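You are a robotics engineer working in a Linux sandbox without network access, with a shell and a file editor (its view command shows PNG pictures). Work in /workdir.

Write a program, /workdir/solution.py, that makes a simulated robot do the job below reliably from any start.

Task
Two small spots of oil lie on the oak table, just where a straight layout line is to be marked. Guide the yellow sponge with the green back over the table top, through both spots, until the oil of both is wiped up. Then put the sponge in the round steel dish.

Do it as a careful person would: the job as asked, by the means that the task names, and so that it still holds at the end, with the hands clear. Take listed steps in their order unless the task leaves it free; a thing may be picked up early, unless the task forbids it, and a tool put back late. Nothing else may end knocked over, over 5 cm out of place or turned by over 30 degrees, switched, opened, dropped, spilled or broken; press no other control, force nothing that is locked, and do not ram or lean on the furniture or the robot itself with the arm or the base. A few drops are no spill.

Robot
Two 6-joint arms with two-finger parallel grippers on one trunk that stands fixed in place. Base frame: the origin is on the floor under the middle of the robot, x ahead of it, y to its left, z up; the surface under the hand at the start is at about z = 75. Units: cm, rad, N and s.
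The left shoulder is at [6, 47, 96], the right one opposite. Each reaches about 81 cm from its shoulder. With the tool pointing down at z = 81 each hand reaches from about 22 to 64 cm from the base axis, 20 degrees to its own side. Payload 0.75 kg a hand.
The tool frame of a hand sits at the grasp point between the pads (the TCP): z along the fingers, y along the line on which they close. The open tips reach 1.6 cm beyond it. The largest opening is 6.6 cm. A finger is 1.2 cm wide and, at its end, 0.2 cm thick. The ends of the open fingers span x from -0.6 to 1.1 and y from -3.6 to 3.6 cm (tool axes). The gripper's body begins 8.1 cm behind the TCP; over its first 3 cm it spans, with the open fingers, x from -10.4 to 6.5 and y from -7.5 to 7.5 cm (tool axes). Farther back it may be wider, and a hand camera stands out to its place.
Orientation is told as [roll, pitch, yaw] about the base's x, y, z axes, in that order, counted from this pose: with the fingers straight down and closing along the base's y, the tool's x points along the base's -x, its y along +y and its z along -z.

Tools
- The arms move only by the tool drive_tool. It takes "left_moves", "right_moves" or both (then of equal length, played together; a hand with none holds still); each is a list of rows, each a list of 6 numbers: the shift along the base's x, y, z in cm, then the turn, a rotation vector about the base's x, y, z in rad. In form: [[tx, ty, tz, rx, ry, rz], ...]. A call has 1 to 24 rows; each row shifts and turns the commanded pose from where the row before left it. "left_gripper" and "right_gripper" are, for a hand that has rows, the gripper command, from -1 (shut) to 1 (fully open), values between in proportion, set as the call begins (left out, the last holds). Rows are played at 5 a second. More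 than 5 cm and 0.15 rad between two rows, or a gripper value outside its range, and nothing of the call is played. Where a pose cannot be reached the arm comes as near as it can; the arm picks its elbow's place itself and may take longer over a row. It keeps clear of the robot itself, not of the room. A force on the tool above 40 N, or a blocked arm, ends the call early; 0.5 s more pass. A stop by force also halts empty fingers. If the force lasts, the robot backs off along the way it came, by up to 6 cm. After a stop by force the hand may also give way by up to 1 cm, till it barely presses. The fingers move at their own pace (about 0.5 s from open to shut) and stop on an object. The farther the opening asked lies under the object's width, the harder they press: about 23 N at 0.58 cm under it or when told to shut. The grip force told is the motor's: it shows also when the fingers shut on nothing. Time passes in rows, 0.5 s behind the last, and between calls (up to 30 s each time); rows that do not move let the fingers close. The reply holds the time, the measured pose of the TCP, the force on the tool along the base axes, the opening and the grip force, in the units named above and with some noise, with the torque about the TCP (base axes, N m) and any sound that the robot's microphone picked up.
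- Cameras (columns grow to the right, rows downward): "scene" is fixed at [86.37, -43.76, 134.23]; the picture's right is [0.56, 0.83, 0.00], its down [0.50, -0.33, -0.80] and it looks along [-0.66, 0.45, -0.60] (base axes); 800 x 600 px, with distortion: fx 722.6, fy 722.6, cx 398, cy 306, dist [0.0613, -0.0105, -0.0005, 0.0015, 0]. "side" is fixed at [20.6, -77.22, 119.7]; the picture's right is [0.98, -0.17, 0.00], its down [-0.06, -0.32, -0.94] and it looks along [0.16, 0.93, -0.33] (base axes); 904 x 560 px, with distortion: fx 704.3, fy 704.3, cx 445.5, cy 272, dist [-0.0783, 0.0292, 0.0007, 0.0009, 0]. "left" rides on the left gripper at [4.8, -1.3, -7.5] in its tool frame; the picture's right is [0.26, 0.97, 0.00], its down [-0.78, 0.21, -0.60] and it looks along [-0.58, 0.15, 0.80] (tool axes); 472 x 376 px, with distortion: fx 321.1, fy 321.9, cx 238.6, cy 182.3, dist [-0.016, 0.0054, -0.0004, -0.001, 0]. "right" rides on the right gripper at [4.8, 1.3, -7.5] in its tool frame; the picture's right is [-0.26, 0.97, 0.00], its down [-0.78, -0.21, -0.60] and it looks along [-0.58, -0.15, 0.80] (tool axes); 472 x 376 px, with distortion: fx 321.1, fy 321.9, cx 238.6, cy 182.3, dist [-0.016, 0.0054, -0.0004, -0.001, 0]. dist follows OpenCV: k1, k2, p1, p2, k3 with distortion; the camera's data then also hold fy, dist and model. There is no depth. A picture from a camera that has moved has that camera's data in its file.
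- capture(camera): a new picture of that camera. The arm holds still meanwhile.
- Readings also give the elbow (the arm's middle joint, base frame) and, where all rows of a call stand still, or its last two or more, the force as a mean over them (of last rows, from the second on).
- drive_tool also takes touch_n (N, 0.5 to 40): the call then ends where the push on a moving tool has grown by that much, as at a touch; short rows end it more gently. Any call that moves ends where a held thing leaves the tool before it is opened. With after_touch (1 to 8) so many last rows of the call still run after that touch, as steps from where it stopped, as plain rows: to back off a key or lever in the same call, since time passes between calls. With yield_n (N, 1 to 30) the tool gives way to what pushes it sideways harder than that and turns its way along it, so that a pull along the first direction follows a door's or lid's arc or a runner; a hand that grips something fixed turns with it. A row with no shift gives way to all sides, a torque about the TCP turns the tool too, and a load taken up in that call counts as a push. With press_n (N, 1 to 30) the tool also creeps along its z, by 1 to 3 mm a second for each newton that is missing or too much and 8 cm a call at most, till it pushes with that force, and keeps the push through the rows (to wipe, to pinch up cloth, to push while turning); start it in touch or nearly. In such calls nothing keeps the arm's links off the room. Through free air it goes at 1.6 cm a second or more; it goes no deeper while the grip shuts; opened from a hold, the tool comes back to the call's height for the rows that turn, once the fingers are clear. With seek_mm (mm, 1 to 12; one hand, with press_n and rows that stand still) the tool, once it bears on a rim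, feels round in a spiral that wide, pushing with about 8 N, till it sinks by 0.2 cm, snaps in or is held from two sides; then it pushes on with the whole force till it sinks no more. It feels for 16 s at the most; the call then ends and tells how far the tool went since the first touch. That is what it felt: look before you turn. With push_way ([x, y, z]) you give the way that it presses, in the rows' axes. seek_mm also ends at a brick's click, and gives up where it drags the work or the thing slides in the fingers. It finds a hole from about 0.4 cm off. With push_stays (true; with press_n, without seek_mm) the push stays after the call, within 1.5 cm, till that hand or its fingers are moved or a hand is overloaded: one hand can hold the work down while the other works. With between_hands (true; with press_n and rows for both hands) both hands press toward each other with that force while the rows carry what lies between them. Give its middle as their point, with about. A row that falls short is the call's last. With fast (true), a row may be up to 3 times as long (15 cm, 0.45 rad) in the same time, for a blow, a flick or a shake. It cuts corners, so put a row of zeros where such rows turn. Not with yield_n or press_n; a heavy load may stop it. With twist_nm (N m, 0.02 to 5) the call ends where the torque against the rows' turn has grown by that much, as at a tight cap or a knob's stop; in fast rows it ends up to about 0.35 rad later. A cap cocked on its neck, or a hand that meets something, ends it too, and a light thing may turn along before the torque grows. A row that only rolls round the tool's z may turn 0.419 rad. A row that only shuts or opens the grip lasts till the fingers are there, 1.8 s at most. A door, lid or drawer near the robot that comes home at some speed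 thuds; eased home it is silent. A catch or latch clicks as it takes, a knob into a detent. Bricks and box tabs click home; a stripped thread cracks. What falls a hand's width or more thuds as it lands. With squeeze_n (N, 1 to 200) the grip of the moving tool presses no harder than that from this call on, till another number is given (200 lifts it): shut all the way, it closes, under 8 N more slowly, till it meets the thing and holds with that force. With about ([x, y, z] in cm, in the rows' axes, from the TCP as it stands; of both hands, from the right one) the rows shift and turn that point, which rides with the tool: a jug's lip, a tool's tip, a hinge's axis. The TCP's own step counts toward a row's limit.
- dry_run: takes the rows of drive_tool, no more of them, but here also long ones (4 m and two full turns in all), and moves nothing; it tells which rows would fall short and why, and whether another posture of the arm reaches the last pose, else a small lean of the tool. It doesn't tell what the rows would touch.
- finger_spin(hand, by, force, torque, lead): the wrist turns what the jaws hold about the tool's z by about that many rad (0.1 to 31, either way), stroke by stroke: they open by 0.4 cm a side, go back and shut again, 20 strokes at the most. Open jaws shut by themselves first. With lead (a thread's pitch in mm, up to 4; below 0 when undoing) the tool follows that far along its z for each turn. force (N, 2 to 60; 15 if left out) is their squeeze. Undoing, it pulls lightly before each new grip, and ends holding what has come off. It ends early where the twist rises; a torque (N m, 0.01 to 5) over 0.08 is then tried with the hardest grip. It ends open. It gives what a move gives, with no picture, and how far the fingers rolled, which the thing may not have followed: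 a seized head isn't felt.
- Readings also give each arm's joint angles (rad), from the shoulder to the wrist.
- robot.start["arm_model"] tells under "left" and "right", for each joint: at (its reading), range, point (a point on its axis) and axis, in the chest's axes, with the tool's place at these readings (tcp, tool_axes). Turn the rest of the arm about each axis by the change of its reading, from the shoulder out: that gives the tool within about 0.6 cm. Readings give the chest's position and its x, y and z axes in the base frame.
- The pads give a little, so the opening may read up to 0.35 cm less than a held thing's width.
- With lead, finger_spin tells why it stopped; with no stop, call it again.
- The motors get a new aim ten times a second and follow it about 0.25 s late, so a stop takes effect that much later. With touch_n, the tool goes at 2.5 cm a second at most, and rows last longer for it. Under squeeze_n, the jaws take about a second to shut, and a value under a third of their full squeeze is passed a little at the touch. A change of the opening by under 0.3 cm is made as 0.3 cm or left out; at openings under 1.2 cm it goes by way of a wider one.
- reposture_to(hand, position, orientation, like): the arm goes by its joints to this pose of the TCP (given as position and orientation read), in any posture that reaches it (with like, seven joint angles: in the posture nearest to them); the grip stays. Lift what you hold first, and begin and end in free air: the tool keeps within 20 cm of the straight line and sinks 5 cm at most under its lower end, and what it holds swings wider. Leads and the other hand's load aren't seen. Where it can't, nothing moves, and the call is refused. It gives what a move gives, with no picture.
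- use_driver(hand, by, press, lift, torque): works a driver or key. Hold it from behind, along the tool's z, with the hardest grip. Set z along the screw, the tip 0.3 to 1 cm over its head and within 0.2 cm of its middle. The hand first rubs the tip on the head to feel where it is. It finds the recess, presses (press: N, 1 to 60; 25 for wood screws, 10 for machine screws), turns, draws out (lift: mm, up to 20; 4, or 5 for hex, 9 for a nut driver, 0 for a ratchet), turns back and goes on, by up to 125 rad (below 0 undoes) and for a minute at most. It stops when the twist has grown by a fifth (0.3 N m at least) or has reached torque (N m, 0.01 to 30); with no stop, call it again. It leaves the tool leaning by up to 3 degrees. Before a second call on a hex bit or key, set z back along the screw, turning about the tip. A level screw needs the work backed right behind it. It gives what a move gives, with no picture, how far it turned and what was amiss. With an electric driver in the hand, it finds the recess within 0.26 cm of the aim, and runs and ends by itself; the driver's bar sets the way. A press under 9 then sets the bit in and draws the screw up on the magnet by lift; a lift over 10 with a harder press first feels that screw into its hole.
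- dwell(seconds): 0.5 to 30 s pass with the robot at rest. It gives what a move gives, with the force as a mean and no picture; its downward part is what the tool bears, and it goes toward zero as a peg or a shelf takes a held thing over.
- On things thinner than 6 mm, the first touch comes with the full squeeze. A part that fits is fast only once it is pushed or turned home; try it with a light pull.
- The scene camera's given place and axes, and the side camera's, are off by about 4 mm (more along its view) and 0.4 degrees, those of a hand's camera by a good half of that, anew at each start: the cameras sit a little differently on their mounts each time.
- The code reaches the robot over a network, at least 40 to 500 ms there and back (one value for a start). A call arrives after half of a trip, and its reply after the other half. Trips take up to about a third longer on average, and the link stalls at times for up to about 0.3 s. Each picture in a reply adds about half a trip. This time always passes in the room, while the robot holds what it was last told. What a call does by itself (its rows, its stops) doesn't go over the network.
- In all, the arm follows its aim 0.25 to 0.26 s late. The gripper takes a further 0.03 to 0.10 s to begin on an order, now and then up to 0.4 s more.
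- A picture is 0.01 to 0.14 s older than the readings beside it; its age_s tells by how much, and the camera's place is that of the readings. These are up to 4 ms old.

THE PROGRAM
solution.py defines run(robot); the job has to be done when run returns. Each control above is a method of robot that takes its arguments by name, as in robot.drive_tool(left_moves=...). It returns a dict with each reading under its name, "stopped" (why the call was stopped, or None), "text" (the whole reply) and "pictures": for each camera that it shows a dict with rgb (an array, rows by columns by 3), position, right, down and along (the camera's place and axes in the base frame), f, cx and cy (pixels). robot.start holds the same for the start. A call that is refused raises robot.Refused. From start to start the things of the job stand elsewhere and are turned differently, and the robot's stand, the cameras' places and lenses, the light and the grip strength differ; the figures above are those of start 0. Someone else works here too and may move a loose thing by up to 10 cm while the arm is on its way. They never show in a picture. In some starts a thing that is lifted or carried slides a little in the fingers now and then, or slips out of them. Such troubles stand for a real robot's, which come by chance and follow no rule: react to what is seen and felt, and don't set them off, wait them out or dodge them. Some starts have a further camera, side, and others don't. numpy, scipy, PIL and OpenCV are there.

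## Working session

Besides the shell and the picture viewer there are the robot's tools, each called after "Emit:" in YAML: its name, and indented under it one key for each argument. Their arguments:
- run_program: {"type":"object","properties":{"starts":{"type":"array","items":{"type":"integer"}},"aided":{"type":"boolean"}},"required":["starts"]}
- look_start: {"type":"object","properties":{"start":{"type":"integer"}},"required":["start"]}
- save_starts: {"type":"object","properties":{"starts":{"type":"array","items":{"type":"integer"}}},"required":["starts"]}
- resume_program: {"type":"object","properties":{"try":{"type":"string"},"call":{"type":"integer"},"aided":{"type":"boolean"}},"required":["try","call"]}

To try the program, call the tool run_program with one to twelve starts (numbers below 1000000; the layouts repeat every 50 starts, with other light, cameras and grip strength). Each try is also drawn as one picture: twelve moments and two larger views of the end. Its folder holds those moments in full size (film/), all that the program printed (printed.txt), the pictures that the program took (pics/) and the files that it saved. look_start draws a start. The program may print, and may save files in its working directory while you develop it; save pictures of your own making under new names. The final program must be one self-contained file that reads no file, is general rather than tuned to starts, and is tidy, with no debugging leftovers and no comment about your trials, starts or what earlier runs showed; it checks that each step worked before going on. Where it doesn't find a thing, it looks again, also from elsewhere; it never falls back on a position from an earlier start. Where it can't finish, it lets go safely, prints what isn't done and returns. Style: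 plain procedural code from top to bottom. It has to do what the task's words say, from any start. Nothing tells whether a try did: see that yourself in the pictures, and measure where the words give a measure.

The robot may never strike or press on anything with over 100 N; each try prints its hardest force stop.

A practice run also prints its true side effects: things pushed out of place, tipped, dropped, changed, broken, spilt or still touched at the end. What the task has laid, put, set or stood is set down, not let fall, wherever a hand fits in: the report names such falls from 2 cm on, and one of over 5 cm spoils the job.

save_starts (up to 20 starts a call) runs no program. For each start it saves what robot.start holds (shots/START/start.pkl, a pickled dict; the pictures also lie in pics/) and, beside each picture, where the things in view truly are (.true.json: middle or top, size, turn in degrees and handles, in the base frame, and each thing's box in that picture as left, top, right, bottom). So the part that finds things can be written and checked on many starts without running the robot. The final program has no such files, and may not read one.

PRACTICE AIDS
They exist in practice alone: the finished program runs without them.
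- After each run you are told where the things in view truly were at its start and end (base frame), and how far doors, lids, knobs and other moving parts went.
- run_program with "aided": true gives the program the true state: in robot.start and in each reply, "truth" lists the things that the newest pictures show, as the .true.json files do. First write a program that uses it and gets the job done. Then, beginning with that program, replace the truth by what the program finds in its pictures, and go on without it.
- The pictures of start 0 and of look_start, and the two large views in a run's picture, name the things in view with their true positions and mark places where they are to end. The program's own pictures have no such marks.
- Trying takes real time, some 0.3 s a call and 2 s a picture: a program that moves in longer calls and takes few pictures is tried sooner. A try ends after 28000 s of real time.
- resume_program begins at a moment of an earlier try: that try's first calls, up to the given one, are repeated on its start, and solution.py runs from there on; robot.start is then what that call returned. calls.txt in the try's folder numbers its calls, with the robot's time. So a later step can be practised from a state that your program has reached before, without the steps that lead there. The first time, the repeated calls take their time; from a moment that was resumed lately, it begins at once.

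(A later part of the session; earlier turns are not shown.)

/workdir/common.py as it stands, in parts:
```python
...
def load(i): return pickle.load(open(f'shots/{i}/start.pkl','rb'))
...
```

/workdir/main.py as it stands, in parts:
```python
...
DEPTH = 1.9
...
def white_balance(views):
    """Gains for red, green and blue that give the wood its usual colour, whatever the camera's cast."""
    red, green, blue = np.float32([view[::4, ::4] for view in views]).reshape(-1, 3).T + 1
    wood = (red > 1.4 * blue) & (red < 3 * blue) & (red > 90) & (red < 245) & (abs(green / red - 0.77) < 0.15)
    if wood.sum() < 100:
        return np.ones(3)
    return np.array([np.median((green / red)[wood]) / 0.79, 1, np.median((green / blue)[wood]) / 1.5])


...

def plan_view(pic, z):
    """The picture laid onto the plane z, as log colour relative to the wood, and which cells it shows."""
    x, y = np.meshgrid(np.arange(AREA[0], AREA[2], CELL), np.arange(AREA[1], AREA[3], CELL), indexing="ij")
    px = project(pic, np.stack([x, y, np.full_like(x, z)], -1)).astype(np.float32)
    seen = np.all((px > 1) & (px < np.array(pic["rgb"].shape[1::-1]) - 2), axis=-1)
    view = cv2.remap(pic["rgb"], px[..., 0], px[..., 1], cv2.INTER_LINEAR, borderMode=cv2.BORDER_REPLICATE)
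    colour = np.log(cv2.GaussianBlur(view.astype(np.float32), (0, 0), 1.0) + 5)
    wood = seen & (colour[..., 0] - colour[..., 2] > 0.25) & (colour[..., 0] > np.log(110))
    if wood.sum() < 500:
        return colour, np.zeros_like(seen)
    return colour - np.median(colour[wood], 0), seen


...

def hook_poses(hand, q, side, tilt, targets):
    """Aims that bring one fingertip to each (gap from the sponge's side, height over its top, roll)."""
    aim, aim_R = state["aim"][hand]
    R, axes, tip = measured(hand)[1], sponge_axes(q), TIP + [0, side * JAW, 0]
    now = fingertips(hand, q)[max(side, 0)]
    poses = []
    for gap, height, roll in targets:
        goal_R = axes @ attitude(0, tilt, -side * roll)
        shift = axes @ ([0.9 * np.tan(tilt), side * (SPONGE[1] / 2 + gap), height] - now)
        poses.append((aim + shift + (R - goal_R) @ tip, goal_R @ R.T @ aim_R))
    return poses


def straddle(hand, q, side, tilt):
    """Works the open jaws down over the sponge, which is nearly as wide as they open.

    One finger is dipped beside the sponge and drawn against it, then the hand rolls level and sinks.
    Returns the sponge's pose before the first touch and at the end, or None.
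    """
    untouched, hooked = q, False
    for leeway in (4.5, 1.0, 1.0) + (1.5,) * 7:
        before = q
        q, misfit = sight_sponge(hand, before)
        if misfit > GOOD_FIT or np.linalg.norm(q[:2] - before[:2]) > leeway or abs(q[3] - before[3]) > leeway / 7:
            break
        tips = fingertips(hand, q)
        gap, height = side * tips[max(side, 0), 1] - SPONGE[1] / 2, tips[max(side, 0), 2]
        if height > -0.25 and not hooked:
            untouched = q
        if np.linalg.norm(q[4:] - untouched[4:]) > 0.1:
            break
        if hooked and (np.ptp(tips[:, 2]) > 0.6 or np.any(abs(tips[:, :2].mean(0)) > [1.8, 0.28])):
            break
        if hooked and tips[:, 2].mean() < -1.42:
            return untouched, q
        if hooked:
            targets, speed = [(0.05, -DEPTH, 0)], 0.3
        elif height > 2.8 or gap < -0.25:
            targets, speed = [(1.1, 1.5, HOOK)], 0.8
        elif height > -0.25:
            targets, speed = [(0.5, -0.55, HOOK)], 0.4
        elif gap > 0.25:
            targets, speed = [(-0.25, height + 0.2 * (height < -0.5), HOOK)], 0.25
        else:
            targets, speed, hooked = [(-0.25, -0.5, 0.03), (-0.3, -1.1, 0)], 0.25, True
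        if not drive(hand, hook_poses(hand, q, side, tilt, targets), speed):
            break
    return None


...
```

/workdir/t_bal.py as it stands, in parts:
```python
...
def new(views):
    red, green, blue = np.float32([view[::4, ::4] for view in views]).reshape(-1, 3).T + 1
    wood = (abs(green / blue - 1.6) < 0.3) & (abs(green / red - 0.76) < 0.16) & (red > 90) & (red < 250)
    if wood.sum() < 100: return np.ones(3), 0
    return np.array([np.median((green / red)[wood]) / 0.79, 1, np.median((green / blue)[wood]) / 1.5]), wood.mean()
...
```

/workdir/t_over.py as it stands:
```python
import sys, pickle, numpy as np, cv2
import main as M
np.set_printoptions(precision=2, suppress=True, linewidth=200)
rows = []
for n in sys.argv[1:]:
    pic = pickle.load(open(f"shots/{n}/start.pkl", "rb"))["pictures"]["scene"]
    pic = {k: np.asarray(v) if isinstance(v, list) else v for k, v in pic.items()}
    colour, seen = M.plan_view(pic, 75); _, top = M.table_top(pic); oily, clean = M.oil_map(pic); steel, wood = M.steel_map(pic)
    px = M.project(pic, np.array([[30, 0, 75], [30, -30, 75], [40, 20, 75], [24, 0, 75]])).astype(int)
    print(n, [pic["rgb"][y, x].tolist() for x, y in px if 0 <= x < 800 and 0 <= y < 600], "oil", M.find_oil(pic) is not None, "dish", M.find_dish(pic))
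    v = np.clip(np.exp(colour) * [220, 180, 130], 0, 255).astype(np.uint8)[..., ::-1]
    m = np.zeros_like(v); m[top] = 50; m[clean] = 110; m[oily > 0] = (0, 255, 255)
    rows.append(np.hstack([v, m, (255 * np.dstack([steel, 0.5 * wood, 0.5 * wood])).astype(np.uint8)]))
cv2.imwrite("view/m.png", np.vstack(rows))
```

```bash
cd /workdir && cp screen.pkl screen_old.pkl && python - <<'EOF'
s = open("main.py").read()
def rep(a, b):
    global s
    assert s.count(a) == 1, a
    s = s.replace(a, b)
rep("wood = (red > 1.4 * blue) & (red < 3 * blue) & (red > 90) & (red < 245) & (abs(green / red - 0.77) < 0.15)",
    "wood = (abs(green / blue - 1.6) < 0.3) & (abs(green / red - 0.76) < 0.16) & (red > 90) & (red < 250)")
rep('''def hook_poses(hand, q, side, tilt, targets):
    """Aims that bring one fingertip to each (gap from the sponge's side, height over its top, roll)."""''',
'''def hook_poses(hand, q, side, tilt, along, targets):
    """Aims that bring one fingertip to each (gap from the sponge's side, height over its top, roll), this far along it."""''')
rep("shift = axes @ ([0.9 * np.tan(tilt), side", "shift = axes @ ([along, side")
rep('''    One finger is dipped beside the sponge and drawn against it, then the hand rolls level and sinks.
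''', '''    One finger is dipped beside the sponge and drawn against it, then the hand rolls level and sinks.
    It is not drawn back while it sinks, since the arm sags on its way inward.
''')
rep('''        if hooked:
            targets, speed = [(0.05, -DEPTH, 0)], 0.3
''', '''        along = max(0.9 * np.tan(tilt), tips[:, 0].max() if hooked else 0)
        if hooked:
            targets, speed = [(0.05, -DEPTH, 0)], 0.3
''')
rep("hook_poses(hand, q, side, tilt, targets), speed)", "hook_poses(hand, q, side, tilt, along, targets), speed)")
rep('''def plan_view(pic, z):''', '''def unclipped(rgb):
    """The picture with overexposed green and red of the wood estimated from its blue."""
    red, green, blue = cv2.split(rgb.astype(np.float32))
    green = np.where((green > 250) & (blue < 225), np.maximum(green, 1.45 * blue), green)
    red = np.where((red > 250) & (blue < 225), np.maximum(red, 1.25 * green), red)
    return cv2.merge([red, green, blue])


def plan_view(pic, z):''')
rep('''cv2.remap(pic["rgb"], px''', '''cv2.remap(unclipped(pic["rgb"]), px''')
rep("cv2.GaussianBlur(view.astype(np.float32), (0, 0), 1.0)", "cv2.GaussianBlur(view, (0, 0), 1.0)")
open("main.py", "w").write(s)
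EOF
python t_screen.py | grep -E "err|oil"; python - <<'EOF'
import pickle
old, new = [pickle.load(open("/workdir/" + f, "rb")) for f in ("screen_old.pkl", "screen.pkl")]
for a, b in zip(old, new):
    if any(abs(a[k] - b[k]) > t for k, t in (("dish err", 0.1), ("sponge err", 0.1), ("oil len", 0.35), ("oil wide", 0.35))):
        print(a["n"], *["%s %.2f->%.2f" % (k, a[k], b[k]) for k in ("dish err", "sponge err", "oil len", "oil wide")])
EOF
python t_over.py 3072 3034
```

```text
dish err      3013:0.05 2032:0.07 3002:0.08 | 0.55 | 3034:1.34 3044:1.87 2009:2.06 2025:2.06
sponge err    2032:0.07 3016:0.10 3002:0.12 | 0.65 | 3019:1.42 2025:1.97 3044:2.22 2009:2.34
oil len       2036:12.30 3021:12.30 3039:12.30 | 12.90 | 3095:13.20 2038:13.20 3023:13.20 3032:13.80
oil wide      2013:3.75 2026:3.75 2047:3.75 | 4.05 | 2021:4.35 2025:4.35 2034:4.35 2005:4.35
3072 dish err 99.00->0.46 sponge err 0.55->0.55 oil len 0.00->12.90 oil wide 0.00->3.75
3072 [[255, 255, 196], [255, 255, 191], [255, 229, 151], [254, 255, 181]] oil True dish [51.55 -5.13]
3034 [[255, 214, 153], [255, 207, 139], [166, 118, 76], [252, 195, 132]] oil True dish [ 50.69 -16.34]
```

View /workdir/view/m.png

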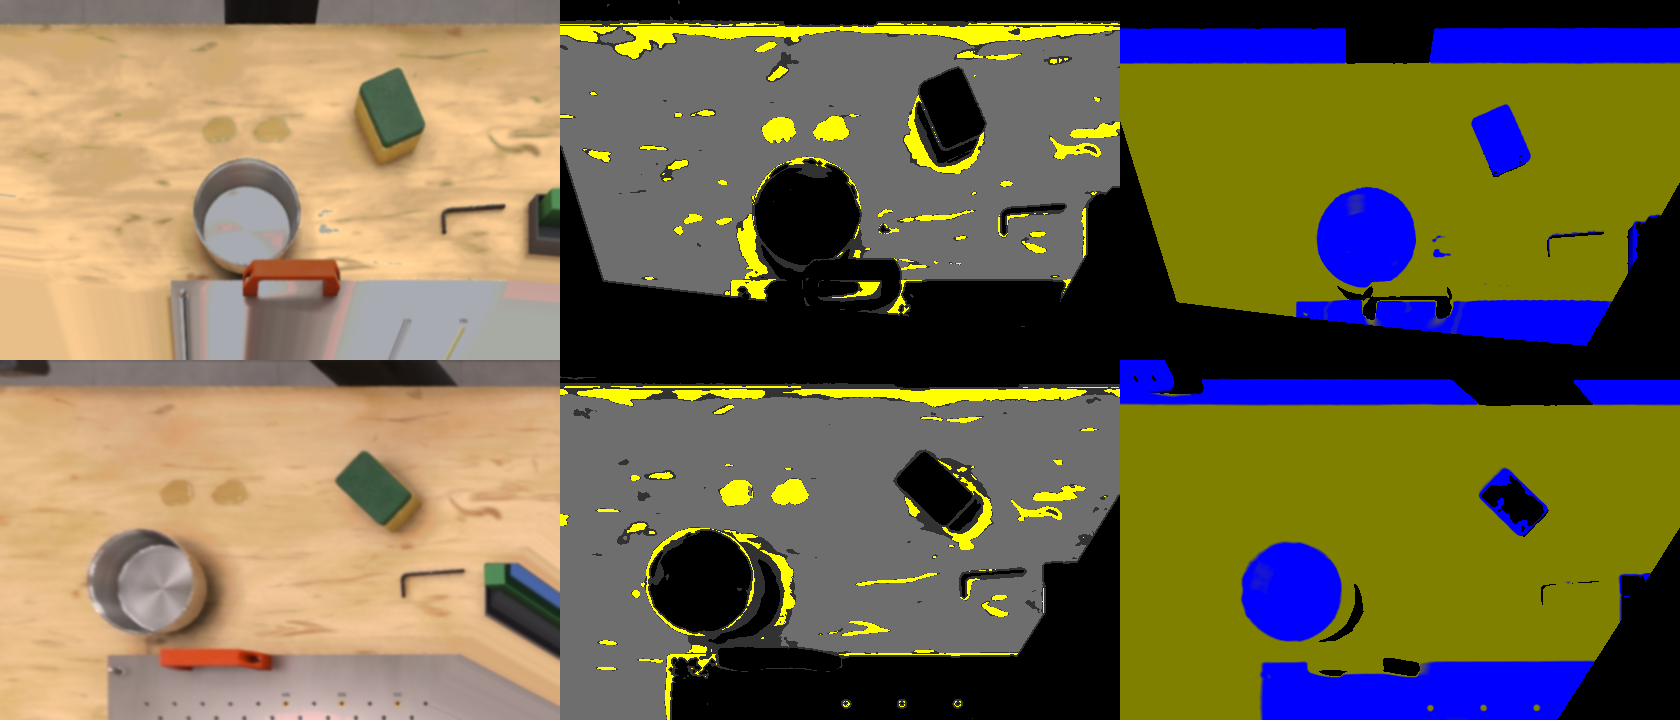

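```bash
cd /workdir && cp main.py main_v9.py && cat main.py dev.py > solution.py && python -c "import ast;ast.parse(open('solution.py').read())"
```

```text
(no output)
```

Emit:
run_program:
  starts: [2010,2038,2012,3072,3034,2030,3019,3030,3026,3069]

```text
start 2010: the program ran to its end; ended at 178 s after 112 calls; force stops 0; side effects: none; picture: runs/049_start2010/film.png
truly, at the start (base frame, cm): sponge middle [40.9, 19.3, 76.6]; parts dish top [52.0, -5.0, 76.4], turned -90.0 degrees; hex key middle [49.5, 29.0, 75.2], turned -86.0 degrees; steel parts dish middle [52.0, -5.0, 77.1], turned -90.0 degrees; green practice cube middle [49.3, 39.7, 76.8], turned -88.0 degrees; blue practice cube middle [49.3, 43.5, 76.8], turned -90.0 degrees; black practice cube middle [53.1, 43.5, 76.8], turned -89.0 degrees; cube tray middle [51.2, 43.5, 75.8], turned -90.0 degrees; yellow practice cube middle [53.1, 47.3, 76.8], turned -91.0 degrees; yellow stop box middle [68.5, 45.4, 82.3], turned -90.0 degrees
truly, at the end (base frame, cm): sponge middle [52.6, -4.4, 78.0]; parts dish top [52.0, -5.0, 76.4], turned -90.0 degrees; turntable power switch middle [30.2, -60.0, 82.3], turned to 0.0 degrees (shut 0.0, open 60.0); turntable mode switch middle [30.2, -65.5, 82.3], turned to 0.0 degrees (shut 0.0, open 60.0); blue practice cube middle [49.3, 43.5, 76.8], turned -90.0 degrees; green practice cube middle [49.3, 39.7, 76.8], turned -88.0 degrees; turntable speed switch middle [30.2, -71.0, 82.3], turned to 0.0 degrees (shut 0.0, open 60.0); cube tray middle [51.2, 43.5, 75.8], turned -90.0 degrees; hex key middle [49.5, 29.0, 75.2], turned -86.0 degrees; turntable disc middle [44.5, -71.0, 82.2], turned to 0.0 degrees (shut 0.0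, open 360.0); turntable reset button middle [30.2, -76.5, 81.7], slid to -0.0 (shut 0.0, open 0.3); turntable start button middle [30.2, -82.0, 81.7], slid to -0.0 (shut 0.0, open 0.3)
truly, parts that move: yellow box stop release knob turns from 0 (shut) to 40 (open) degrees: -0 at the start, -0 to -0 on the way, -0 at the end; turntable power switch turns from 0 (shut) to 60 (open) degrees: 0 at the start, 0 to 0 on the way, 0 at the end; turntable mode switch turns from 0 (shut) to 60 (open) degrees: 0 at the start, 0 to 0 on the way, 0 at the end; turntable speed switch turns from 0 (shut) to 60 (open) degrees: 0 at the start, 0 to 0 on the way, 0 at the end; turntable disc turns from 0 (shut) to 360 (open) degrees: 0 at the start, 0 to 0 on the way, 0 at the end; turntable reset button slides from 0 (shut) to 3 (open) mm: -0 at the start, -0 to -0 on the way, -0 at the end; turntable start button slides from 0 (shut) to 3 (open) mm: -0 at the start, -0 to -0 on the way, -0 at the end
Done.
sponge [40.7 19.3 78.2] left y-1.2 t0.00 s44 oh4.3 grasp [ 1. -0.] slide6.6 LETGO True | sponge [31.   9.  78.2] right y1.8 t0.40 s55 oh5.2 grasp [ 0.4 -0. ] oh4.6 oil0 oh4.7 oil0 film0.012 oh4.5 slide5.4 LETGO True | sponge [52.4 -4.5 79.6] flat

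start 2038: the program ran to its end; ended at 181 s after 112 calls; force stops 0; side effects: none; picture: runs/049_start2038/film.png
truly, at the start (base frame, cm): sponge middle [33.4, 17.5, 76.6]; parts dish top [44.6, -11.8, 76.4], turned -92.0 degrees; steel parts dish middle [44.6, -11.8, 77.1], turned -92.0 degrees; hex key middle [44.5, 24.0, 75.2], turned -86.0 degrees; green practice cube middle [44.3, 34.7, 76.8], turned -88.0 degrees; blue practice cube middle [44.3, 38.5, 76.8], turned -90.0 degrees; black practice cube middle [48.1, 38.5, 76.8], turned -89.0 degrees; cube tray middle [46.2, 38.5, 75.8], turned -90.0 degrees; red practice cube middle [44.3, 42.3, 76.8], turned -92.0 degrees; yellow practice cube middle [48.1, 42.3, 76.8], turned -91.0 degrees; yellow box stop release knob middle [63.5, 39.7, 87.4], turned to -0.0 degrees (shut 0.0, open 40.0)
truly, at the end (base frame, cm): sponge middle [45.1, -11.9, 78.0]; parts dish top [44.6, -12.0, 76.4], turned -93.0 degrees; turntable power switch middle [25.2, -65.0, 82.3], turned to 0.0 degrees (shut 0.0, open 60.0); red practice cube middle [44.3, 42.3, 76.8], turned -92.0 degrees; blue practice cube middle [44.3, 38.5, 76.8], turned -90.0 degrees; green practice cube middle [44.3, 34.7, 76.8], turned -88.0 degrees; yellow practice cube middle [48.1, 42.3, 76.8], turned -91.0 degrees; black practice cube middle [48.1, 38.5, 76.8], turned -89.0 degrees; cube tray middle [46.2, 38.5, 75.8], turned -90.0 degrees; thumb screw middle [47.5, 49.8, 76.4], turned -90.0 degrees; thumb screw middle [47.5, 53.4, 76.4], turned -90.0 degrees; turntable mode switch middle [25.2, -70.5, 82.3], turned to 0.0 degrees (shut 0.0, open 60.0); yellow box stop release knob middle [63.5, 39.7, 87.4],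 turned to -0.0 degrees (shut 0.0, open 40.0); hex key middle [44.5, 24.0, 75.2], turned -86.0 degrees; turntable speed switch middle [25.2, -76.0, 82.3], turned to 0.0 degrees (shut 0.0, open 60.0); turntable disc middle [39.5, -76.0, 82.2], turned to 0.0 degrees (shut 0.0, open 360.0)
truly, parts that move: yellow box stop release knob turns from 0 (shut) to 40 (open) degrees: -0 at the start, -0 to -0 on the way, -0 at the end; turntable power switch turns from 0 (shut) to 60 (open) degrees: 0 at the start, 0 to 0 on the way, 0 at the end; turntable mode switch turns from 0 (shut) to 60 (open) degrees: 0 at the start, 0 to 0 on the way, 0 at the end; turntable speed switch turns from 0 (shut) to 60 (open) degrees: 0 at the start, 0 to 0 on the way, 0 at the end; turntable disc turns from 0 (shut) to 360 (open) degrees: 0 at the start, 0 to 0 on the way, 0 at the end; turntable reset button slides from 0 (shut) to 3 (open) mm: -0 at the start, -0 to -0 on the way, -0 at the end
Done.
sponge [32.3 16.8 78.2] left y-0.6 t0.00 s40 oh4.8 grasp [1.2 0.6] slide6.4 LETGO True | sponge [31.1  3.9 78.2] right y2.1 t0.40 s53 oh3.8 grasp [0.8 1. ] oh2.7 oil105 oh2.7 oil106 film0.014 oh2.8 slide5.7 LETGO True | sponge [ 44.5 -12.8  79.6] flat

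start 2012: the program ran to its end; ended at 172 s after 115 calls; force stops 0; side effects: none; picture: runs/049_start2012/film.png
truly, at the start (base frame, cm): sponge middle [45.5, 4.6, 76.6]; parts dish top [57.0, -10.0, 76.4], turned -90.0 degrees; hex key middle [54.5, 24.0, 75.2], turned -86.0 degrees; green practice cube middle [54.3, 34.7, 76.8], turned -88.0 degrees; steel parts dish middle [57.0, -10.0, 77.1], turned -90.0 degrees; blue practice cube middle [54.3, 38.5, 76.8], turned -90.0 degrees; cube tray middle [56.2, 38.5, 75.8], turned -90.0 degrees; black practice cube middle [58.1, 38.5, 76.8], turned -89.0 degrees; red practice cube middle [54.3, 42.3, 76.8], turned -92.0 degrees; yellow practice cube middle [58.1, 42.3, 76.8], turned -91.0 degrees
truly, at the end (base frame, cm): sponge middle [56.8, -9.5, 78.0]; parts dish top [56.6, -10.1, 76.4], turned -88.0 degrees; turntable power switch middle [35.2, -65.0, 82.3], turned to 0.0 degrees (shut 0.0, open 60.0); turntable mode switch middle [35.2, -70.5, 82.3], turned to 0.0 degrees (shut 0.0, open 60.0); red practice cube middle [54.3, 42.3, 76.8], turned -92.0 degrees; blue practice cube middle [54.3, 38.5, 76.8], turned -90.0 degrees; green practice cube middle [54.3, 34.7, 76.8], turned -88.0 degrees; cube tray middle [56.2, 38.5, 75.8], turned -90.0 degrees; yellow practice cube middle [58.1, 42.3, 76.8], turned -91.0 degrees; black practice cube middle [58.1, 38.5, 76.8], turned -89.0 degrees; thumb screw middle [57.5, 49.8, 76.4], turned -90.0 degrees; turntable speed switch middle [35.2, -76.0, 82.3], turned to 0.0 degrees (shut 0.0, open 60.0); thumb screw middle [57.5, 53.4, 76.4], turned -90.0 degrees; thumb screw middle [57.5, 57.0, 76.4], turned -90.0 degrees; hex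 key middle [54.5, 24.0, 75.2], turned -86.0 degrees; turntable disc middle [49.5, -76.0, 82.2], turned to 0.0 degrees (shut 0.0, open 360.0)
truly, parts that move: turntable power switch turns from 0 (shut) to 60 (open) degrees: 0 at the start, 0 to 0 on the way, 0 at the end; turntable mode switch turns from 0 (shut) to 60 (open) degrees: 0 at the start, 0 to 0 on the way, 0 at the end; turntable speed switch turns from 0 (shut) to 60 (open) degrees: 0 at the start, 0 to 0 on the way, 0 at the end; turntable disc turns from 0 (shut) to 360 (open) degrees: 0 at the start, 0 to 0 on the way, 0 at the end; turntable reset button slides from 0 (shut) to 3 (open) mm: -0 at the start, -0 to -0 on the way, -0 at the end; yellow box stop release knob turns from 0 (shut) to 40 (open) degrees: -0 at the start, -0 to -0 on the way, -0 at the end; yellow box stop button slides from 0 (shut) to 5 (open) mm: -0 at the start, -0 to -0 on the way, -0 at the end
Done.
sponge [45.3  5.1 78.2] left y-0.2 t0.35 s52 STOP(26s stopped in row 3 (left hand): the held t w3.6) oh4.2 grasp [ 0.2 -0.8] slide6.9 LETGO True | sponge [32.1  1.  78.2] right y2.1 t0.40 s51 STOP(76s stopped in row 2 (right hand): the held  w3.6) oh4.6 grasp [-0.6  0.4] oh3.8 oil0 oh3.7 oil0 film0.011 oh3.8 slide5.5 LETGO True | sponge [56.4 -8.8 79.6] flat

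start 3072: the program ran to its end; ended at 209 s after 113 calls; force stops 0; side effects: none; picture: runs/049_start3072/film.png
truly, at the start (base frame, cm): sponge middle [36.0, 15.8, 76.6]; parts dish top [52.0, -5.0, 76.4], turned -90.0 degrees; steel parts dish middle [52.0, -5.0, 77.1], turned -90.0 degrees; hex key middle [49.5, 29.0, 75.2], turned -86.0 degrees; green practice cube middle [49.3, 39.7, 76.8], turned -88.0 degrees
truly, at the end (base frame, cm): sponge middle [52.4, -4.4, 78.0]; parts dish top [52.0, -5.0, 76.4], turned -90.0 degrees; turntable power switch middle [30.2, -60.0, 82.3], turned to 0.0 degrees (shut 0.0, open 60.0); turntable mode switch middle [30.2, -65.5, 82.3], turned to 0.0 degrees (shut 0.0, open 60.0); blue practice cube middle [49.3, 43.5, 76.8], turned -90.0 degrees; red practice cube middle [49.3, 47.3, 76.8], turned -92.0 degrees; green practice cube middle [49.3, 39.7, 76.8], turned -88.0 degrees; cube tray middle [51.2, 43.5, 75.8], turned -90.0 degrees; black practice cube middle [53.1, 43.5, 76.8], turned -89.0 degrees; yellow practice cube middle [53.1, 47.3, 76.8], turned -91.0 degrees; hex key middle [49.5, 29.0, 75.2], turned -86.0 degrees; thumb screw middle [52.5, 54.8, 76.4], turned -90.0 degrees; turntable disc middle [44.5, -71.0, 82.2], turned to 0.0 degrees (shut 0.0, open 360.0); thumb screw middle [52.5, 58.4, 76.4], turned -90.0 degrees; thumb screw middle [52.5, 62.0, 76.4], turned -90.0 degrees; yellow box stop release knob middle [68.5, 44.7, 87.4], turned to -0.0 degrees (shut 0.0, open 40.0)
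truly, parts that move: yellow box stop release knob turns from 0 (shut) to 40 (open) degrees: -0 at the start, -0 to -0 on the way, -0 at the end; turntable power switch turns from 0 (shut) to 60 (open) degrees: 0 at the start, 0 to 0 on the way, 0 at the end; turntable mode switch turns from 0 (shut) to 60 (open) degrees: 0 at the start, 0 to 0 on the way, 0 at the end; turntable disc turns from 0 (shut) to 360 (open) degrees: 0 at the start, 0 to 0 on the way, 0 at the end
Done.
sponge [35.5 15.6 78.2] left y0.4 t0.00 s43 oh4.3 grasp [0.4 0.4] STOP(38s stopped in row 4 (left hand): the held t w3.8) slide6.5 LETGO True | sponge [29.8 11.5 78.2] right y1.7 t0.40 s57 oh4.5 grasp [ 0.7 -0.3] STOP(134s stopped in row 7 (right hand): the held  w3.8) oh4.0 oil0 oh4.1 oil0 film0.009 oh3.9 slide5.3 LETGO True | sponge [51.9 -4.5 79.6] flat

start 3034: the program ran to its end; ended at 187 s after 115 calls; force stops 0; side effects: none; picture: runs/049_start3034/film.png
truly, at the start (base frame, cm): sponge middle [36.7, 17.1, 76.6]; parts dish top [50.6, -15.0, 76.4], turned -95.0 degrees; hex key middle [49.5, 24.0, 75.2], turned -86.0 degrees; steel parts dish middle [50.6, -15.0, 77.1], turned -95.0 degrees; green practice cube middle [49.3, 34.7, 76.8], turned -88.0 degrees; blue practice cube middle [49.3, 38.5, 76.8], turned -90.0 degrees; black practice cube middle [53.1, 38.5, 76.8], turned -89.0 degrees; cube tray middle [51.2, 38.5, 75.8], turned -90.0 degrees; red practice cube middle [49.3, 42.3, 76.8], turned -92.0 degrees; yellow practice cube middle [53.1, 42.3, 76.8], turned -91.0 degrees
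truly, at the end (base frame, cm): sponge middle [51.2, -14.5, 78.0]; parts dish top [50.6, -15.0, 76.4], turned -95.0 degrees; turntable power switch middle [30.2, -65.0, 82.3], turned to 0.0 degrees (shut 0.0, open 60.0); red practice cube middle [49.3, 42.3, 76.8], turned -92.0 degrees; blue practice cube middle [49.3, 38.5, 76.8], turned -90.0 degrees; green practice cube middle [49.3, 34.7, 76.8], turned -88.0 degrees; yellow practice cube middle [53.1, 42.3, 76.8], turned -91.0 degrees; turntable mode switch middle [30.2, -70.5, 82.3], turned to 0.0 degrees (shut 0.0, open 60.0); cube tray middle [51.2, 38.5, 75.8], turned -90.0 degrees; black practice cube middle [53.1, 38.5, 76.8], turned -89.0 degrees; thumb screw middle [52.5, 49.8, 76.4], turned -90.0 degrees; thumb screw middle [52.5, 53.4, 76.4], turned -90.0 degrees; thumb screw middle [52.5, 57.0, 76.4], turned -90.0 degrees; hex key middle [49.5, 24.0, 75.2], turned -86.0 degrees; turntable speed switch middle [30.2, -76.0, 82.3], turned to 0.0 degrees (shut 0.0, open 60.0); yellow box stop release knob middle [68.5, 39.7, 87.4], turned to -0.0 degrees (shut 0.0, open 40.0)
truly, parts that move: yellow box stop release knob turns from 0 (shut) to 40 (open) degrees: -0 at the start, -0 to -0 on the way, -0 at the end; yellow box stop button slides from 0 (shut) to 5 (open) mm: -0 at the start, -0 to -0 on the way, -0 at the end; turntable power switch turns from 0 (shut) to 60 (open) degrees: 0 at the start, 0 to 0 on the way, 0 at the end; turntable mode switch turns from 0 (shut) to 60 (open) degrees: 0 at the start, 0 to 0 on the way, 0 at the end; turntable speed switch turns from 0 (shut) to 60 (open) degrees: 0 at the start, 0 to 0 on the way, 0 at the end; turntable disc turns from 0 (shut) to 360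 (open) degrees: 0 at the start, 0 to 0 on the way, 0 at the end; turntable reset button slides from 0 (shut) to 3 (open) mm: -0 at the start, -0 to -0 on the way, -0 at the end
Done.
sponge [36.6 16.  78.2] left y-2.3 t0.00 s44 STOP(31s stopped in row 2 (left hand): the held t w3.6) oh4.5 grasp [-0.1  0.7] slide6.6 LETGO True | sponge [30.8  2.9 78.2] right y2.1 t0.40 s52 STOP(87s stopped in row 2 (right hand): the held  w3.6) oh4.3 grasp [-0.   1.5] oh3.2 oil0 oh3.3 oil0 film0.012 oh3.3 slide5.6 LETGO True | sponge [ 51.4 -15.8  79.6] flat

start 2030: the program ran to its end; ended at 172 s after 92 calls; force stops 0; side effects: none; picture: runs/049_start2030/film.png
truly, at the start (base frame, cm): sponge middle [41.1, 4.2, 76.6]; parts dish top [47.0, -15.0, 76.4], turned -90.0 degrees; hex key middle [44.5, 19.0, 75.2], turned -86.0 degrees; steel parts dish middle [47.0, -15.0, 77.1], turned -90.0 degrees; green practice cube middle [44.3, 29.7, 76.8], turned -88.0 degrees; blue practice cube middle [44.3, 33.5, 76.8], turned -90.0 degrees; black practice cube middle [48.1, 33.5, 76.8], turned -89.0 degrees; cube tray middle [46.2, 33.5, 75.8], turned -90.0 degrees; red practice cube middle [44.3, 37.3, 76.8], turned -92.0 degrees; yellow stop box middle [63.5, 35.4, 82.3], turned -90.0 degrees
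truly, at the end (base frame, cm): sponge middle [45.6, -15.3, 78.0]; parts dish top [46.4, -14.8, 76.4], turned -83.0 degrees; red practice cube middle [44.3, 37.3, 76.8], turned -92.0 degrees; blue practice cube middle [44.3, 33.5, 76.8], turned -90.0 degrees; thumb screw middle [47.5, 44.8, 76.4], turned -90.0 degrees; yellow practice cube middle [48.1, 37.3, 76.8], turned -91.0 degrees; thumb screw middle [47.5, 48.4, 76.4], turned -90.0 degrees; green practice cube middle [44.3, 29.7, 76.8], turned -88.0 degrees; turntable power switch middle [25.2, -70.0, 82.3], turned to 0.0 degrees (shut 0.0, open 60.0); black practice cube middle [48.1, 33.5, 76.8], turned -89.0 degrees; thumb screw middle [47.5, 52.0, 76.4], turned -90.0 degrees; cube tray middle [46.2, 33.5, 75.8], turned -90.0 degrees; turntable mode switch middle [25.2, -75.5, 82.3], turned to 0.0 degrees (shut 0.0, open 60.0); yellow box stop release knob middle [63.5, 34.7, 87.4], turned to -0.0 degrees (shut 0.0, open 40.0); hex key middle [44.5, 19.0, 75.2], turned -86.0 degrees; yellow stop box middle [63.5, 35.4, 82.3], turned -90.0 degrees
truly, parts that move: yellow box stop release knob turns from 0 (shut) to 40 (open) degrees: -0 at the start, -0 to -0 on the way, -0 at the end; turntable power switch turns from 0 (shut) to 60 (open) degrees: 0 at the start, 0 to 0 on the way, 0 at the end; turntable mode switch turns from 0 (shut) to 60 (open) degrees: 0 at the start, 0 to 0 on the way, 0 at the end; yellow box stop button slides from 0 (shut) to 5 (open) mm: -0 at the start, -0 to -0 on the way, -0 at the end
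Done.
sponge [40.1  4.4 78.2] right y1.3 t0.40 s54 oh5.1 grasp [ 1.  -0.5] oh4.6 oil0 oh4.6 oil0 film0.009 oh4.4 slide5.5 STOP(128s stopped in row 1 (right hand): the held  w3.6) slide3.0 STOP(143s stopped in row 1 (right hand): the held  w3.6) slide3.3 LETGO True | sponge [ 44.7 -15.1  79.6] flat

start 3019: the program ran to its end; ended at 173 s after 117 calls; force stops 0; side effects: none; picture: runs/049_start3019/film.png
truly, at the start (base frame, cm): sponge middle [41.4, 6.9, 76.6]; parts dish top [55.8, -14.8, 76.4], turned 88.0 degrees; hex key middle [54.5, 24.0, 75.2], turned -86.0 degrees; green practice cube middle [54.3, 34.7, 76.8], turned -88.0 degrees; steel parts dish middle [55.8, -14.8, 77.1], turned 88.0 degrees; blue practice cube middle [54.3, 38.5, 76.8], turned -90.0 degrees; cube tray middle [56.2, 38.5, 75.8], turned -90.0 degrees; black practice cube middle [58.1, 38.5, 76.8], turned -89.0 degrees; red practice cube middle [54.3, 42.3, 76.8], turned -92.0 degrees; yellow practice cube middle [58.1, 42.3, 76.8], turned -91.0 degrees; yellow box stop release knob middle [73.5, 39.7, 87.4], turned to -0.0 degrees (shut 0.0, open 40.0); yellow box stop button middle [73.5, 39.7, 86.2], slid to -0.0 (shut 0.0, open 0.5)
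truly, at the end (base frame, cm): sponge middle [56.2, -14.1, 78.0]; parts dish top [55.8, -14.8, 76.4], turned 89.0 degrees; turntable power switch middle [35.2, -65.0, 82.3], turned to 0.0 degrees (shut 0.0, open 60.0); red practice cube middle [54.3, 42.3, 76.8], turned -92.0 degrees; blue practice cube middle [54.3, 38.5, 76.8], turned -90.0 degrees; green practice cube middle [54.3, 34.7, 76.8], turned -88.0 degrees; cube tray middle [56.2, 38.5, 75.8], turned -90.0 degrees; yellow practice cube middle [58.1, 42.3, 76.8], turned -91.0 degrees; black practice cube middle [58.1, 38.5, 76.8], turned -89.0 degrees; thumb screw middle [57.5, 49.8, 76.4], turned -90.0 degrees; thumb screw middle [57.5, 53.4, 76.4], turned -90.0 degrees; thumb screw middle [57.5, 57.0, 76.4], turned -90.0 degrees; hex key middle [54.5, 24.0, 75.2], turned -86.0 degrees; turntable disc middle [49.5, -76.0, 82.2], turned to 0.0 degrees (shut 0.0, open 360.0)
truly, parts that move: yellow box stop release knob turns from 0 (shut) to 40 (open) degrees: -0 at the start, -0 to -0 on the way, -0 at the end; yellow box stop button slides from 0 (shut) to 5 (open) mm: -0 at the start, -0 to -0 on the way, -0 at the end; turntable disc turns from 0 (shut) to 360 (open) degrees: 0 at the start, 0 to 0 on the way, 0 at the end; turntable power switch turns from 0 (shut) to 60 (open) degrees: 0 at the start, 0 to 0 on the way, 0 at the end
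Done.
sponge [42.   5.6 78.2] left y-0.2 t0.00 s55 STOP(27s stopped in row 2 (left hand): the held t w3.6) oh4.1 grasp [-0.6  1. ] slide6.6 LETGO True | sponge [33.1  2.1 78.2] right y2.1 t0.40 s52 STOP(77s stopped in row 2 (right hand): the held  w3.6) oh4.6 grasp [-0.6  1.8] oh3.9 oil0 oh3.8 oil0 film0.015 oh3.7 slide5.7 LETGO True | sponge [ 56.6 -15.1  79.6] flat

start 3030: the program ran to its end; ended at 124 s after 75 calls; force stops 0; side effects: none; picture: runs/049_start3030/film.png
truly, at the start (base frame, cm): sponge middle [41.1, 4.2, 76.6]; parts dish top [47.0, -15.0, 76.4], turned -90.0 degrees; hex key middle [44.5, 19.0, 75.2], turned -86.0 degrees; steel parts dish middle [47.0, -15.0, 77.1], turned -90.0 degrees; green practice cube middle [44.3, 29.7, 76.8], turned -88.0 degrees; blue practice cube middle [44.3, 33.5, 76.8], turned -90.0 degrees; black practice cube middle [48.1, 33.5, 76.8], turned -89.0 degrees; cube tray middle [46.2, 33.5, 75.8], turned -90.0 degrees; red practice cube middle [44.3, 37.3, 76.8], turned -92.0 degrees; yellow practice cube middle [48.1, 37.3, 76.8], turned -91.0 degrees
truly, at the end (base frame, cm): sponge middle [46.3, -14.1, 78.0]; parts dish top [46.6, -14.7, 76.4], turned -84.0 degrees; turntable power switch middle [25.2, -70.0, 82.3], turned to 0.0 degrees (shut 0.0, open 60.0); turntable mode switch middle [25.2, -75.5, 82.3], turned to 0.0 degrees (shut 0.0, open 60.0); turntable speed switch middle [25.2, -81.0, 82.3], turned to 0.0 degrees (shut 0.0, open 60.0); turntable disc middle [39.5, -81.0, 82.2], turned to 0.0 degrees (shut 0.0, open 360.0); turntable reset button middle [25.2, -86.5, 81.7], slid to -0.0 (shut 0.0, open 0.3); turntable start button middle [25.2, -92.0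, 81.7], slid to -0.0 (shut 0.0, open 0.3); red practice cube middle [44.3, 37.3, 76.8], turned -92.0 degrees; blue practice cube middle [44.3, 33.5, 76.8], turned -90.0 degrees; thumb screw middle [47.5, 44.8, 76.4], turned -90.0 degrees; yellow practice cube middle [48.1, 37.3, 76.8], turned -91.0 degrees; thumb screw middle [47.5, 48.4, 76.4], turned -90.0 degrees; green practice cube middle [44.3, 29.7, 76.8], turned -88.0 degrees; thumb screw middle [47.5, 52.0, 76.4], turned -90.0 degrees; black practice cube middle [48.1, 33.5, 76.8], turned -89.0 degrees
truly, parts that move: yellow box stop release knob turns from 0 (shut) to 40 (open) degrees: -0 at the start, -0 to -0 on the way, -0 at the end; turntable power switch turns from 0 (shut) to 60 (open) degrees: 0 at the start, 0 to 0 on the way, 0 at the end; turntable mode switch turns from 0 (shut) to 60 (open) degrees: 0 at the start, 0 to 0 on the way, 0 at the end; turntable speed switch turns from 0 (shut) to 60 (open) degrees: 0 at the start, 0 to 0 on the way, 0 at the end; turntable disc turns from 0 (shut) to 360 (open) degrees: 0 at the start, 0 to 0 on the way, 0 at the end; turntable reset button slides from 0 (shut) to 3 (open) mm: -0 at the start, -0 to -0 on the way, -0 at the end; turntable start button slides from 0 (shut) to 3 (open) mm: -0 at the start, -0 to -0 on the way, -0 at the end; yellow box stop button slides from 0 (shut) to 5 (open) mm: -0 at the start, -0 to -0 on the way, -0 at the end
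Done.
sponge [41.   3.9 78.2] right y1.3 t0.40 s54 oh4.4 grasp [ 0.3 -0. ] oh3.6 oil0 oh3.7 oil0 film0.011 oh3.5 slide5.3 LETGO True | sponge [ 46.3 -14.2  79.6] flat

start 3026: the program ran to its end; ended at 396 s after 239 calls; force stops 0; side effects: none; picture: runs/049_start3026/film.png
truly, at the start (base frame, cm): sponge middle [41.5, 17.1, 76.6]; parts dish top [52.0, -5.0, 76.4], turned -90.0 degrees; steel parts dish middle [52.0, -5.0, 77.1], turned -90.0 degrees; hex key middle [49.5, 29.0, 75.2], turned -86.0 degrees; green practice cube middle [49.3, 39.7, 76.8], turned -88.0 degrees; blue practice cube middle [49.3, 43.5, 76.8], turned -90.0 degrees; cube tray middle [51.2, 43.5, 75.8], turned -90.0 degrees; black practice cube middle [53.1, 43.5, 76.8], turned -89.0 degrees; red practice cube middle [49.3, 47.3, 76.8], turned -92.0 degrees
truly, at the end (base frame, cm): sponge middle [52.6, -5.1, 78.0]; parts dish top [51.8, -5.6, 76.4], turned -93.0 degrees; turntable power switch middle [30.2, -60.0, 82.3], turned to 0.0 degrees (shut 0.0, open 60.0); turntable mode switch middle [30.2, -65.5, 82.3], turned to 0.0 degrees (shut 0.0, open 60.0); blue practice cube middle [49.3, 43.5, 76.8], turned -90.0 degrees; red practice cube middle [49.3, 47.3, 76.8], turned -92.0 degrees; green practice cube middle [49.3, 39.7, 76.8], turned -88.0 degrees; cube tray middle [51.2, 43.5, 75.8], turned -90.0 degrees; black practice cube middle [53.1, 43.5, 76.8], turned -89.0 degrees; yellow practice cube middle [53.1, 47.3, 76.8], turned -91.0 degrees; turntable speed switch middle [30.2, -71.0, 82.3], turned to 0.0 degrees (shut 0.0, open 60.0); thumb screw middle [52.5, 54.8, 76.4], turned -90.0 degrees; hex key middle [49.5, 29.0, 75.2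], turned -86.0 degrees; turntable disc middle [44.5, -71.0, 82.2], turned to 0.0 degrees (shut 0.0, open 360.0); thumb screw middle [52.5, 58.4, 76.4], turned -90.0 degrees; turntable reset button middle [30.2, -76.5, 81.7], slid to -0.0 (shut 0.0, open 0.3)
truly, parts that move: yellow box stop release knob turns from 0 (shut) to 40 (open) degrees: -0 at the start, -0 to -0 on the way, -0 at the end; turntable power switch turns from 0 (shut) to 60 (open) degrees: 0 at the start, 0 to 0 on the way, 0 at the end; turntable mode switch turns from 0 (shut) to 60 (open) degrees: 0 at the start, 0 to 0 on the way, 0 at the end; turntable speed switch turns from 0 (shut) to 60 (open) degrees: 0 at the start, 0 to 0 on the way, 0 at the end; turntable disc turns from 0 (shut) to 360 (open) degrees: 0 at the start, 0 to 0 on the way, 0 at the end; turntable reset button slides from 0 (shut) to 3 (open) mm: -0 at the start, -0 to -0 on the way, -0 at the end; turntable start button slides from 0 (shut) to 3 (open) mm: -0 at the start, -0 to -0 on the way, -0 at the end
Done.
sponge [42.3 17.1 78.2] left y-0.0 t0.00 s47 oh4.5 grasp [-0.7 -0.1] slide6.4 slide4.9 STOP(74s stopped in row 1 (left hand): the held t w3.5) slide4.3 LETGO True | sponge [29.3 12.7 78.2] left y-1.1 t0.00 s41 oh4.9 grasp [-1.3 -0.2] slide6.2 STOP(142s stopped in row 1 (left hand): the held t w3.5) slide5.0 STOP(159s stopped in row 2 (left hand): the held t w3.6) slide4.4 LETGO True | sponge [28.8 12.3 78.2] left y-1.2 t0.00 s42 oh4.5 grasp [-1.3 -0.2] slide6.4 STOP(229s stopped in row 1 (left hand): the held t w3.5) slide4.8 LETGO True | sponge [30.2  8.9 78.2] right y1.9 t0.40 s56 oh3.7 grasp [-1.4  0.5] oh2.7 oil0 oh2.6 oil0 film0.020 oh2.8 slide5.8 slide1.5 LETGO True | sponge [53.3 -4.9 79.6] flat

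start 3069: the program ran to its end; ended at 171 s after 112 calls; force stops 0; side effects: none; picture: runs/049_start3069/film.png
truly, at the start (base frame, cm): sponge middle [41.4, 6.9, 76.6]; parts dish top [55.8, -14.8, 76.4], turned 88.0 degrees; hex key middle [54.5, 24.0, 75.2], turned -86.0 degrees; steel parts dish middle [55.8, -14.8, 77.1], turned 88.0 degrees; green practice cube middle [54.3, 34.7, 76.8], turned -88.0 degrees; blue practice cube middle [54.3, 38.5, 76.8], turned -90.0 degrees; cube tray middle [56.2, 38.5, 75.8], turned -90.0 degrees; black practice cube middle [58.1, 38.5, 76.8], turned -89.0 degrees
truly, at the end (base frame, cm): sponge middle [56.3, -14.6, 78.0]; parts dish top [55.8, -14.8, 76.4], turned 88.0 degrees; turntable power switch middle [35.2, -65.0, 82.3], turned to 0.0 degrees (shut 0.0, open 60.0); turntable mode switch middle [35.2, -70.5, 82.3], turned to 0.0 degrees (shut 0.0, open 60.0); red practice cube middle [54.3, 42.3, 76.8], turned -92.0 degrees; blue practice cube middle [54.3, 38.5, 76.8], turned -90.0 degrees; green practice cube middle [54.3, 34.7, 76.8], turned -88.0 degrees; turntable speed switch middle [35.2, -76.0, 82.3], turned to 0.0 degrees (shut 0.0, open 60.0); cube tray middle [56.2, 38.5, 75.8], turned -90.0 degrees; yellow practice cube middle [58.1, 42.3, 76.8], turned -91.0 degrees; black practice cube middle [58.1, 38.5, 76.8], turned -89.0 degrees; thumb screw middle [57.5, 49.8, 76.4], turned -90.0 degrees; thumb screw middle [57.5, 53.4, 76.4], turned -90.0 degrees; thumb screw middle [57.5, 57.0, 76.4], turned -90.0 degrees; hex key middle [54.5, 24.0, 75.2], turned -86.0 degrees; turntable disc middle [49.5, -76.0, 82.2], turned to 0.0 degrees (shut 0.0, open 360.0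)
truly, parts that move: turntable power switch turns from 0 (shut) to 60 (open) degrees: 0 at the start, 0 to 0 on the way, 0 at the end; turntable mode switch turns from 0 (shut) to 60 (open) degrees: 0 at the start, 0 to 0 on the way, 0 at the end; turntable speed switch turns from 0 (shut) to 60 (open) degrees: 0 at the start, 0 to 0 on the way, 0 at the end; turntable disc turns from 0 (shut) to 360 (open) degrees: 0 at the start, 0 to 0 on the way, 0 at the end; turntable reset button slides from 0 (shut) to 3 (open) mm: -0 at the start, -0 to -0 on the way, -0 at the end
Done.
sponge [41.   6.4 78.2] left y-0.2 t0.00 s54 oh4.0 grasp [0.5 0.2] slide6.7 LETGO True | sponge [31.8  2.3 78.2] right y2.1 t0.40 s52 oh4.0 grasp [0.4 0.9] oh3.1 oil0 oh3.1 oil0 film0.015 oh3.1 slide5.5 LETGO True | sponge [ 55.7 -15.2  79.6] flat
```

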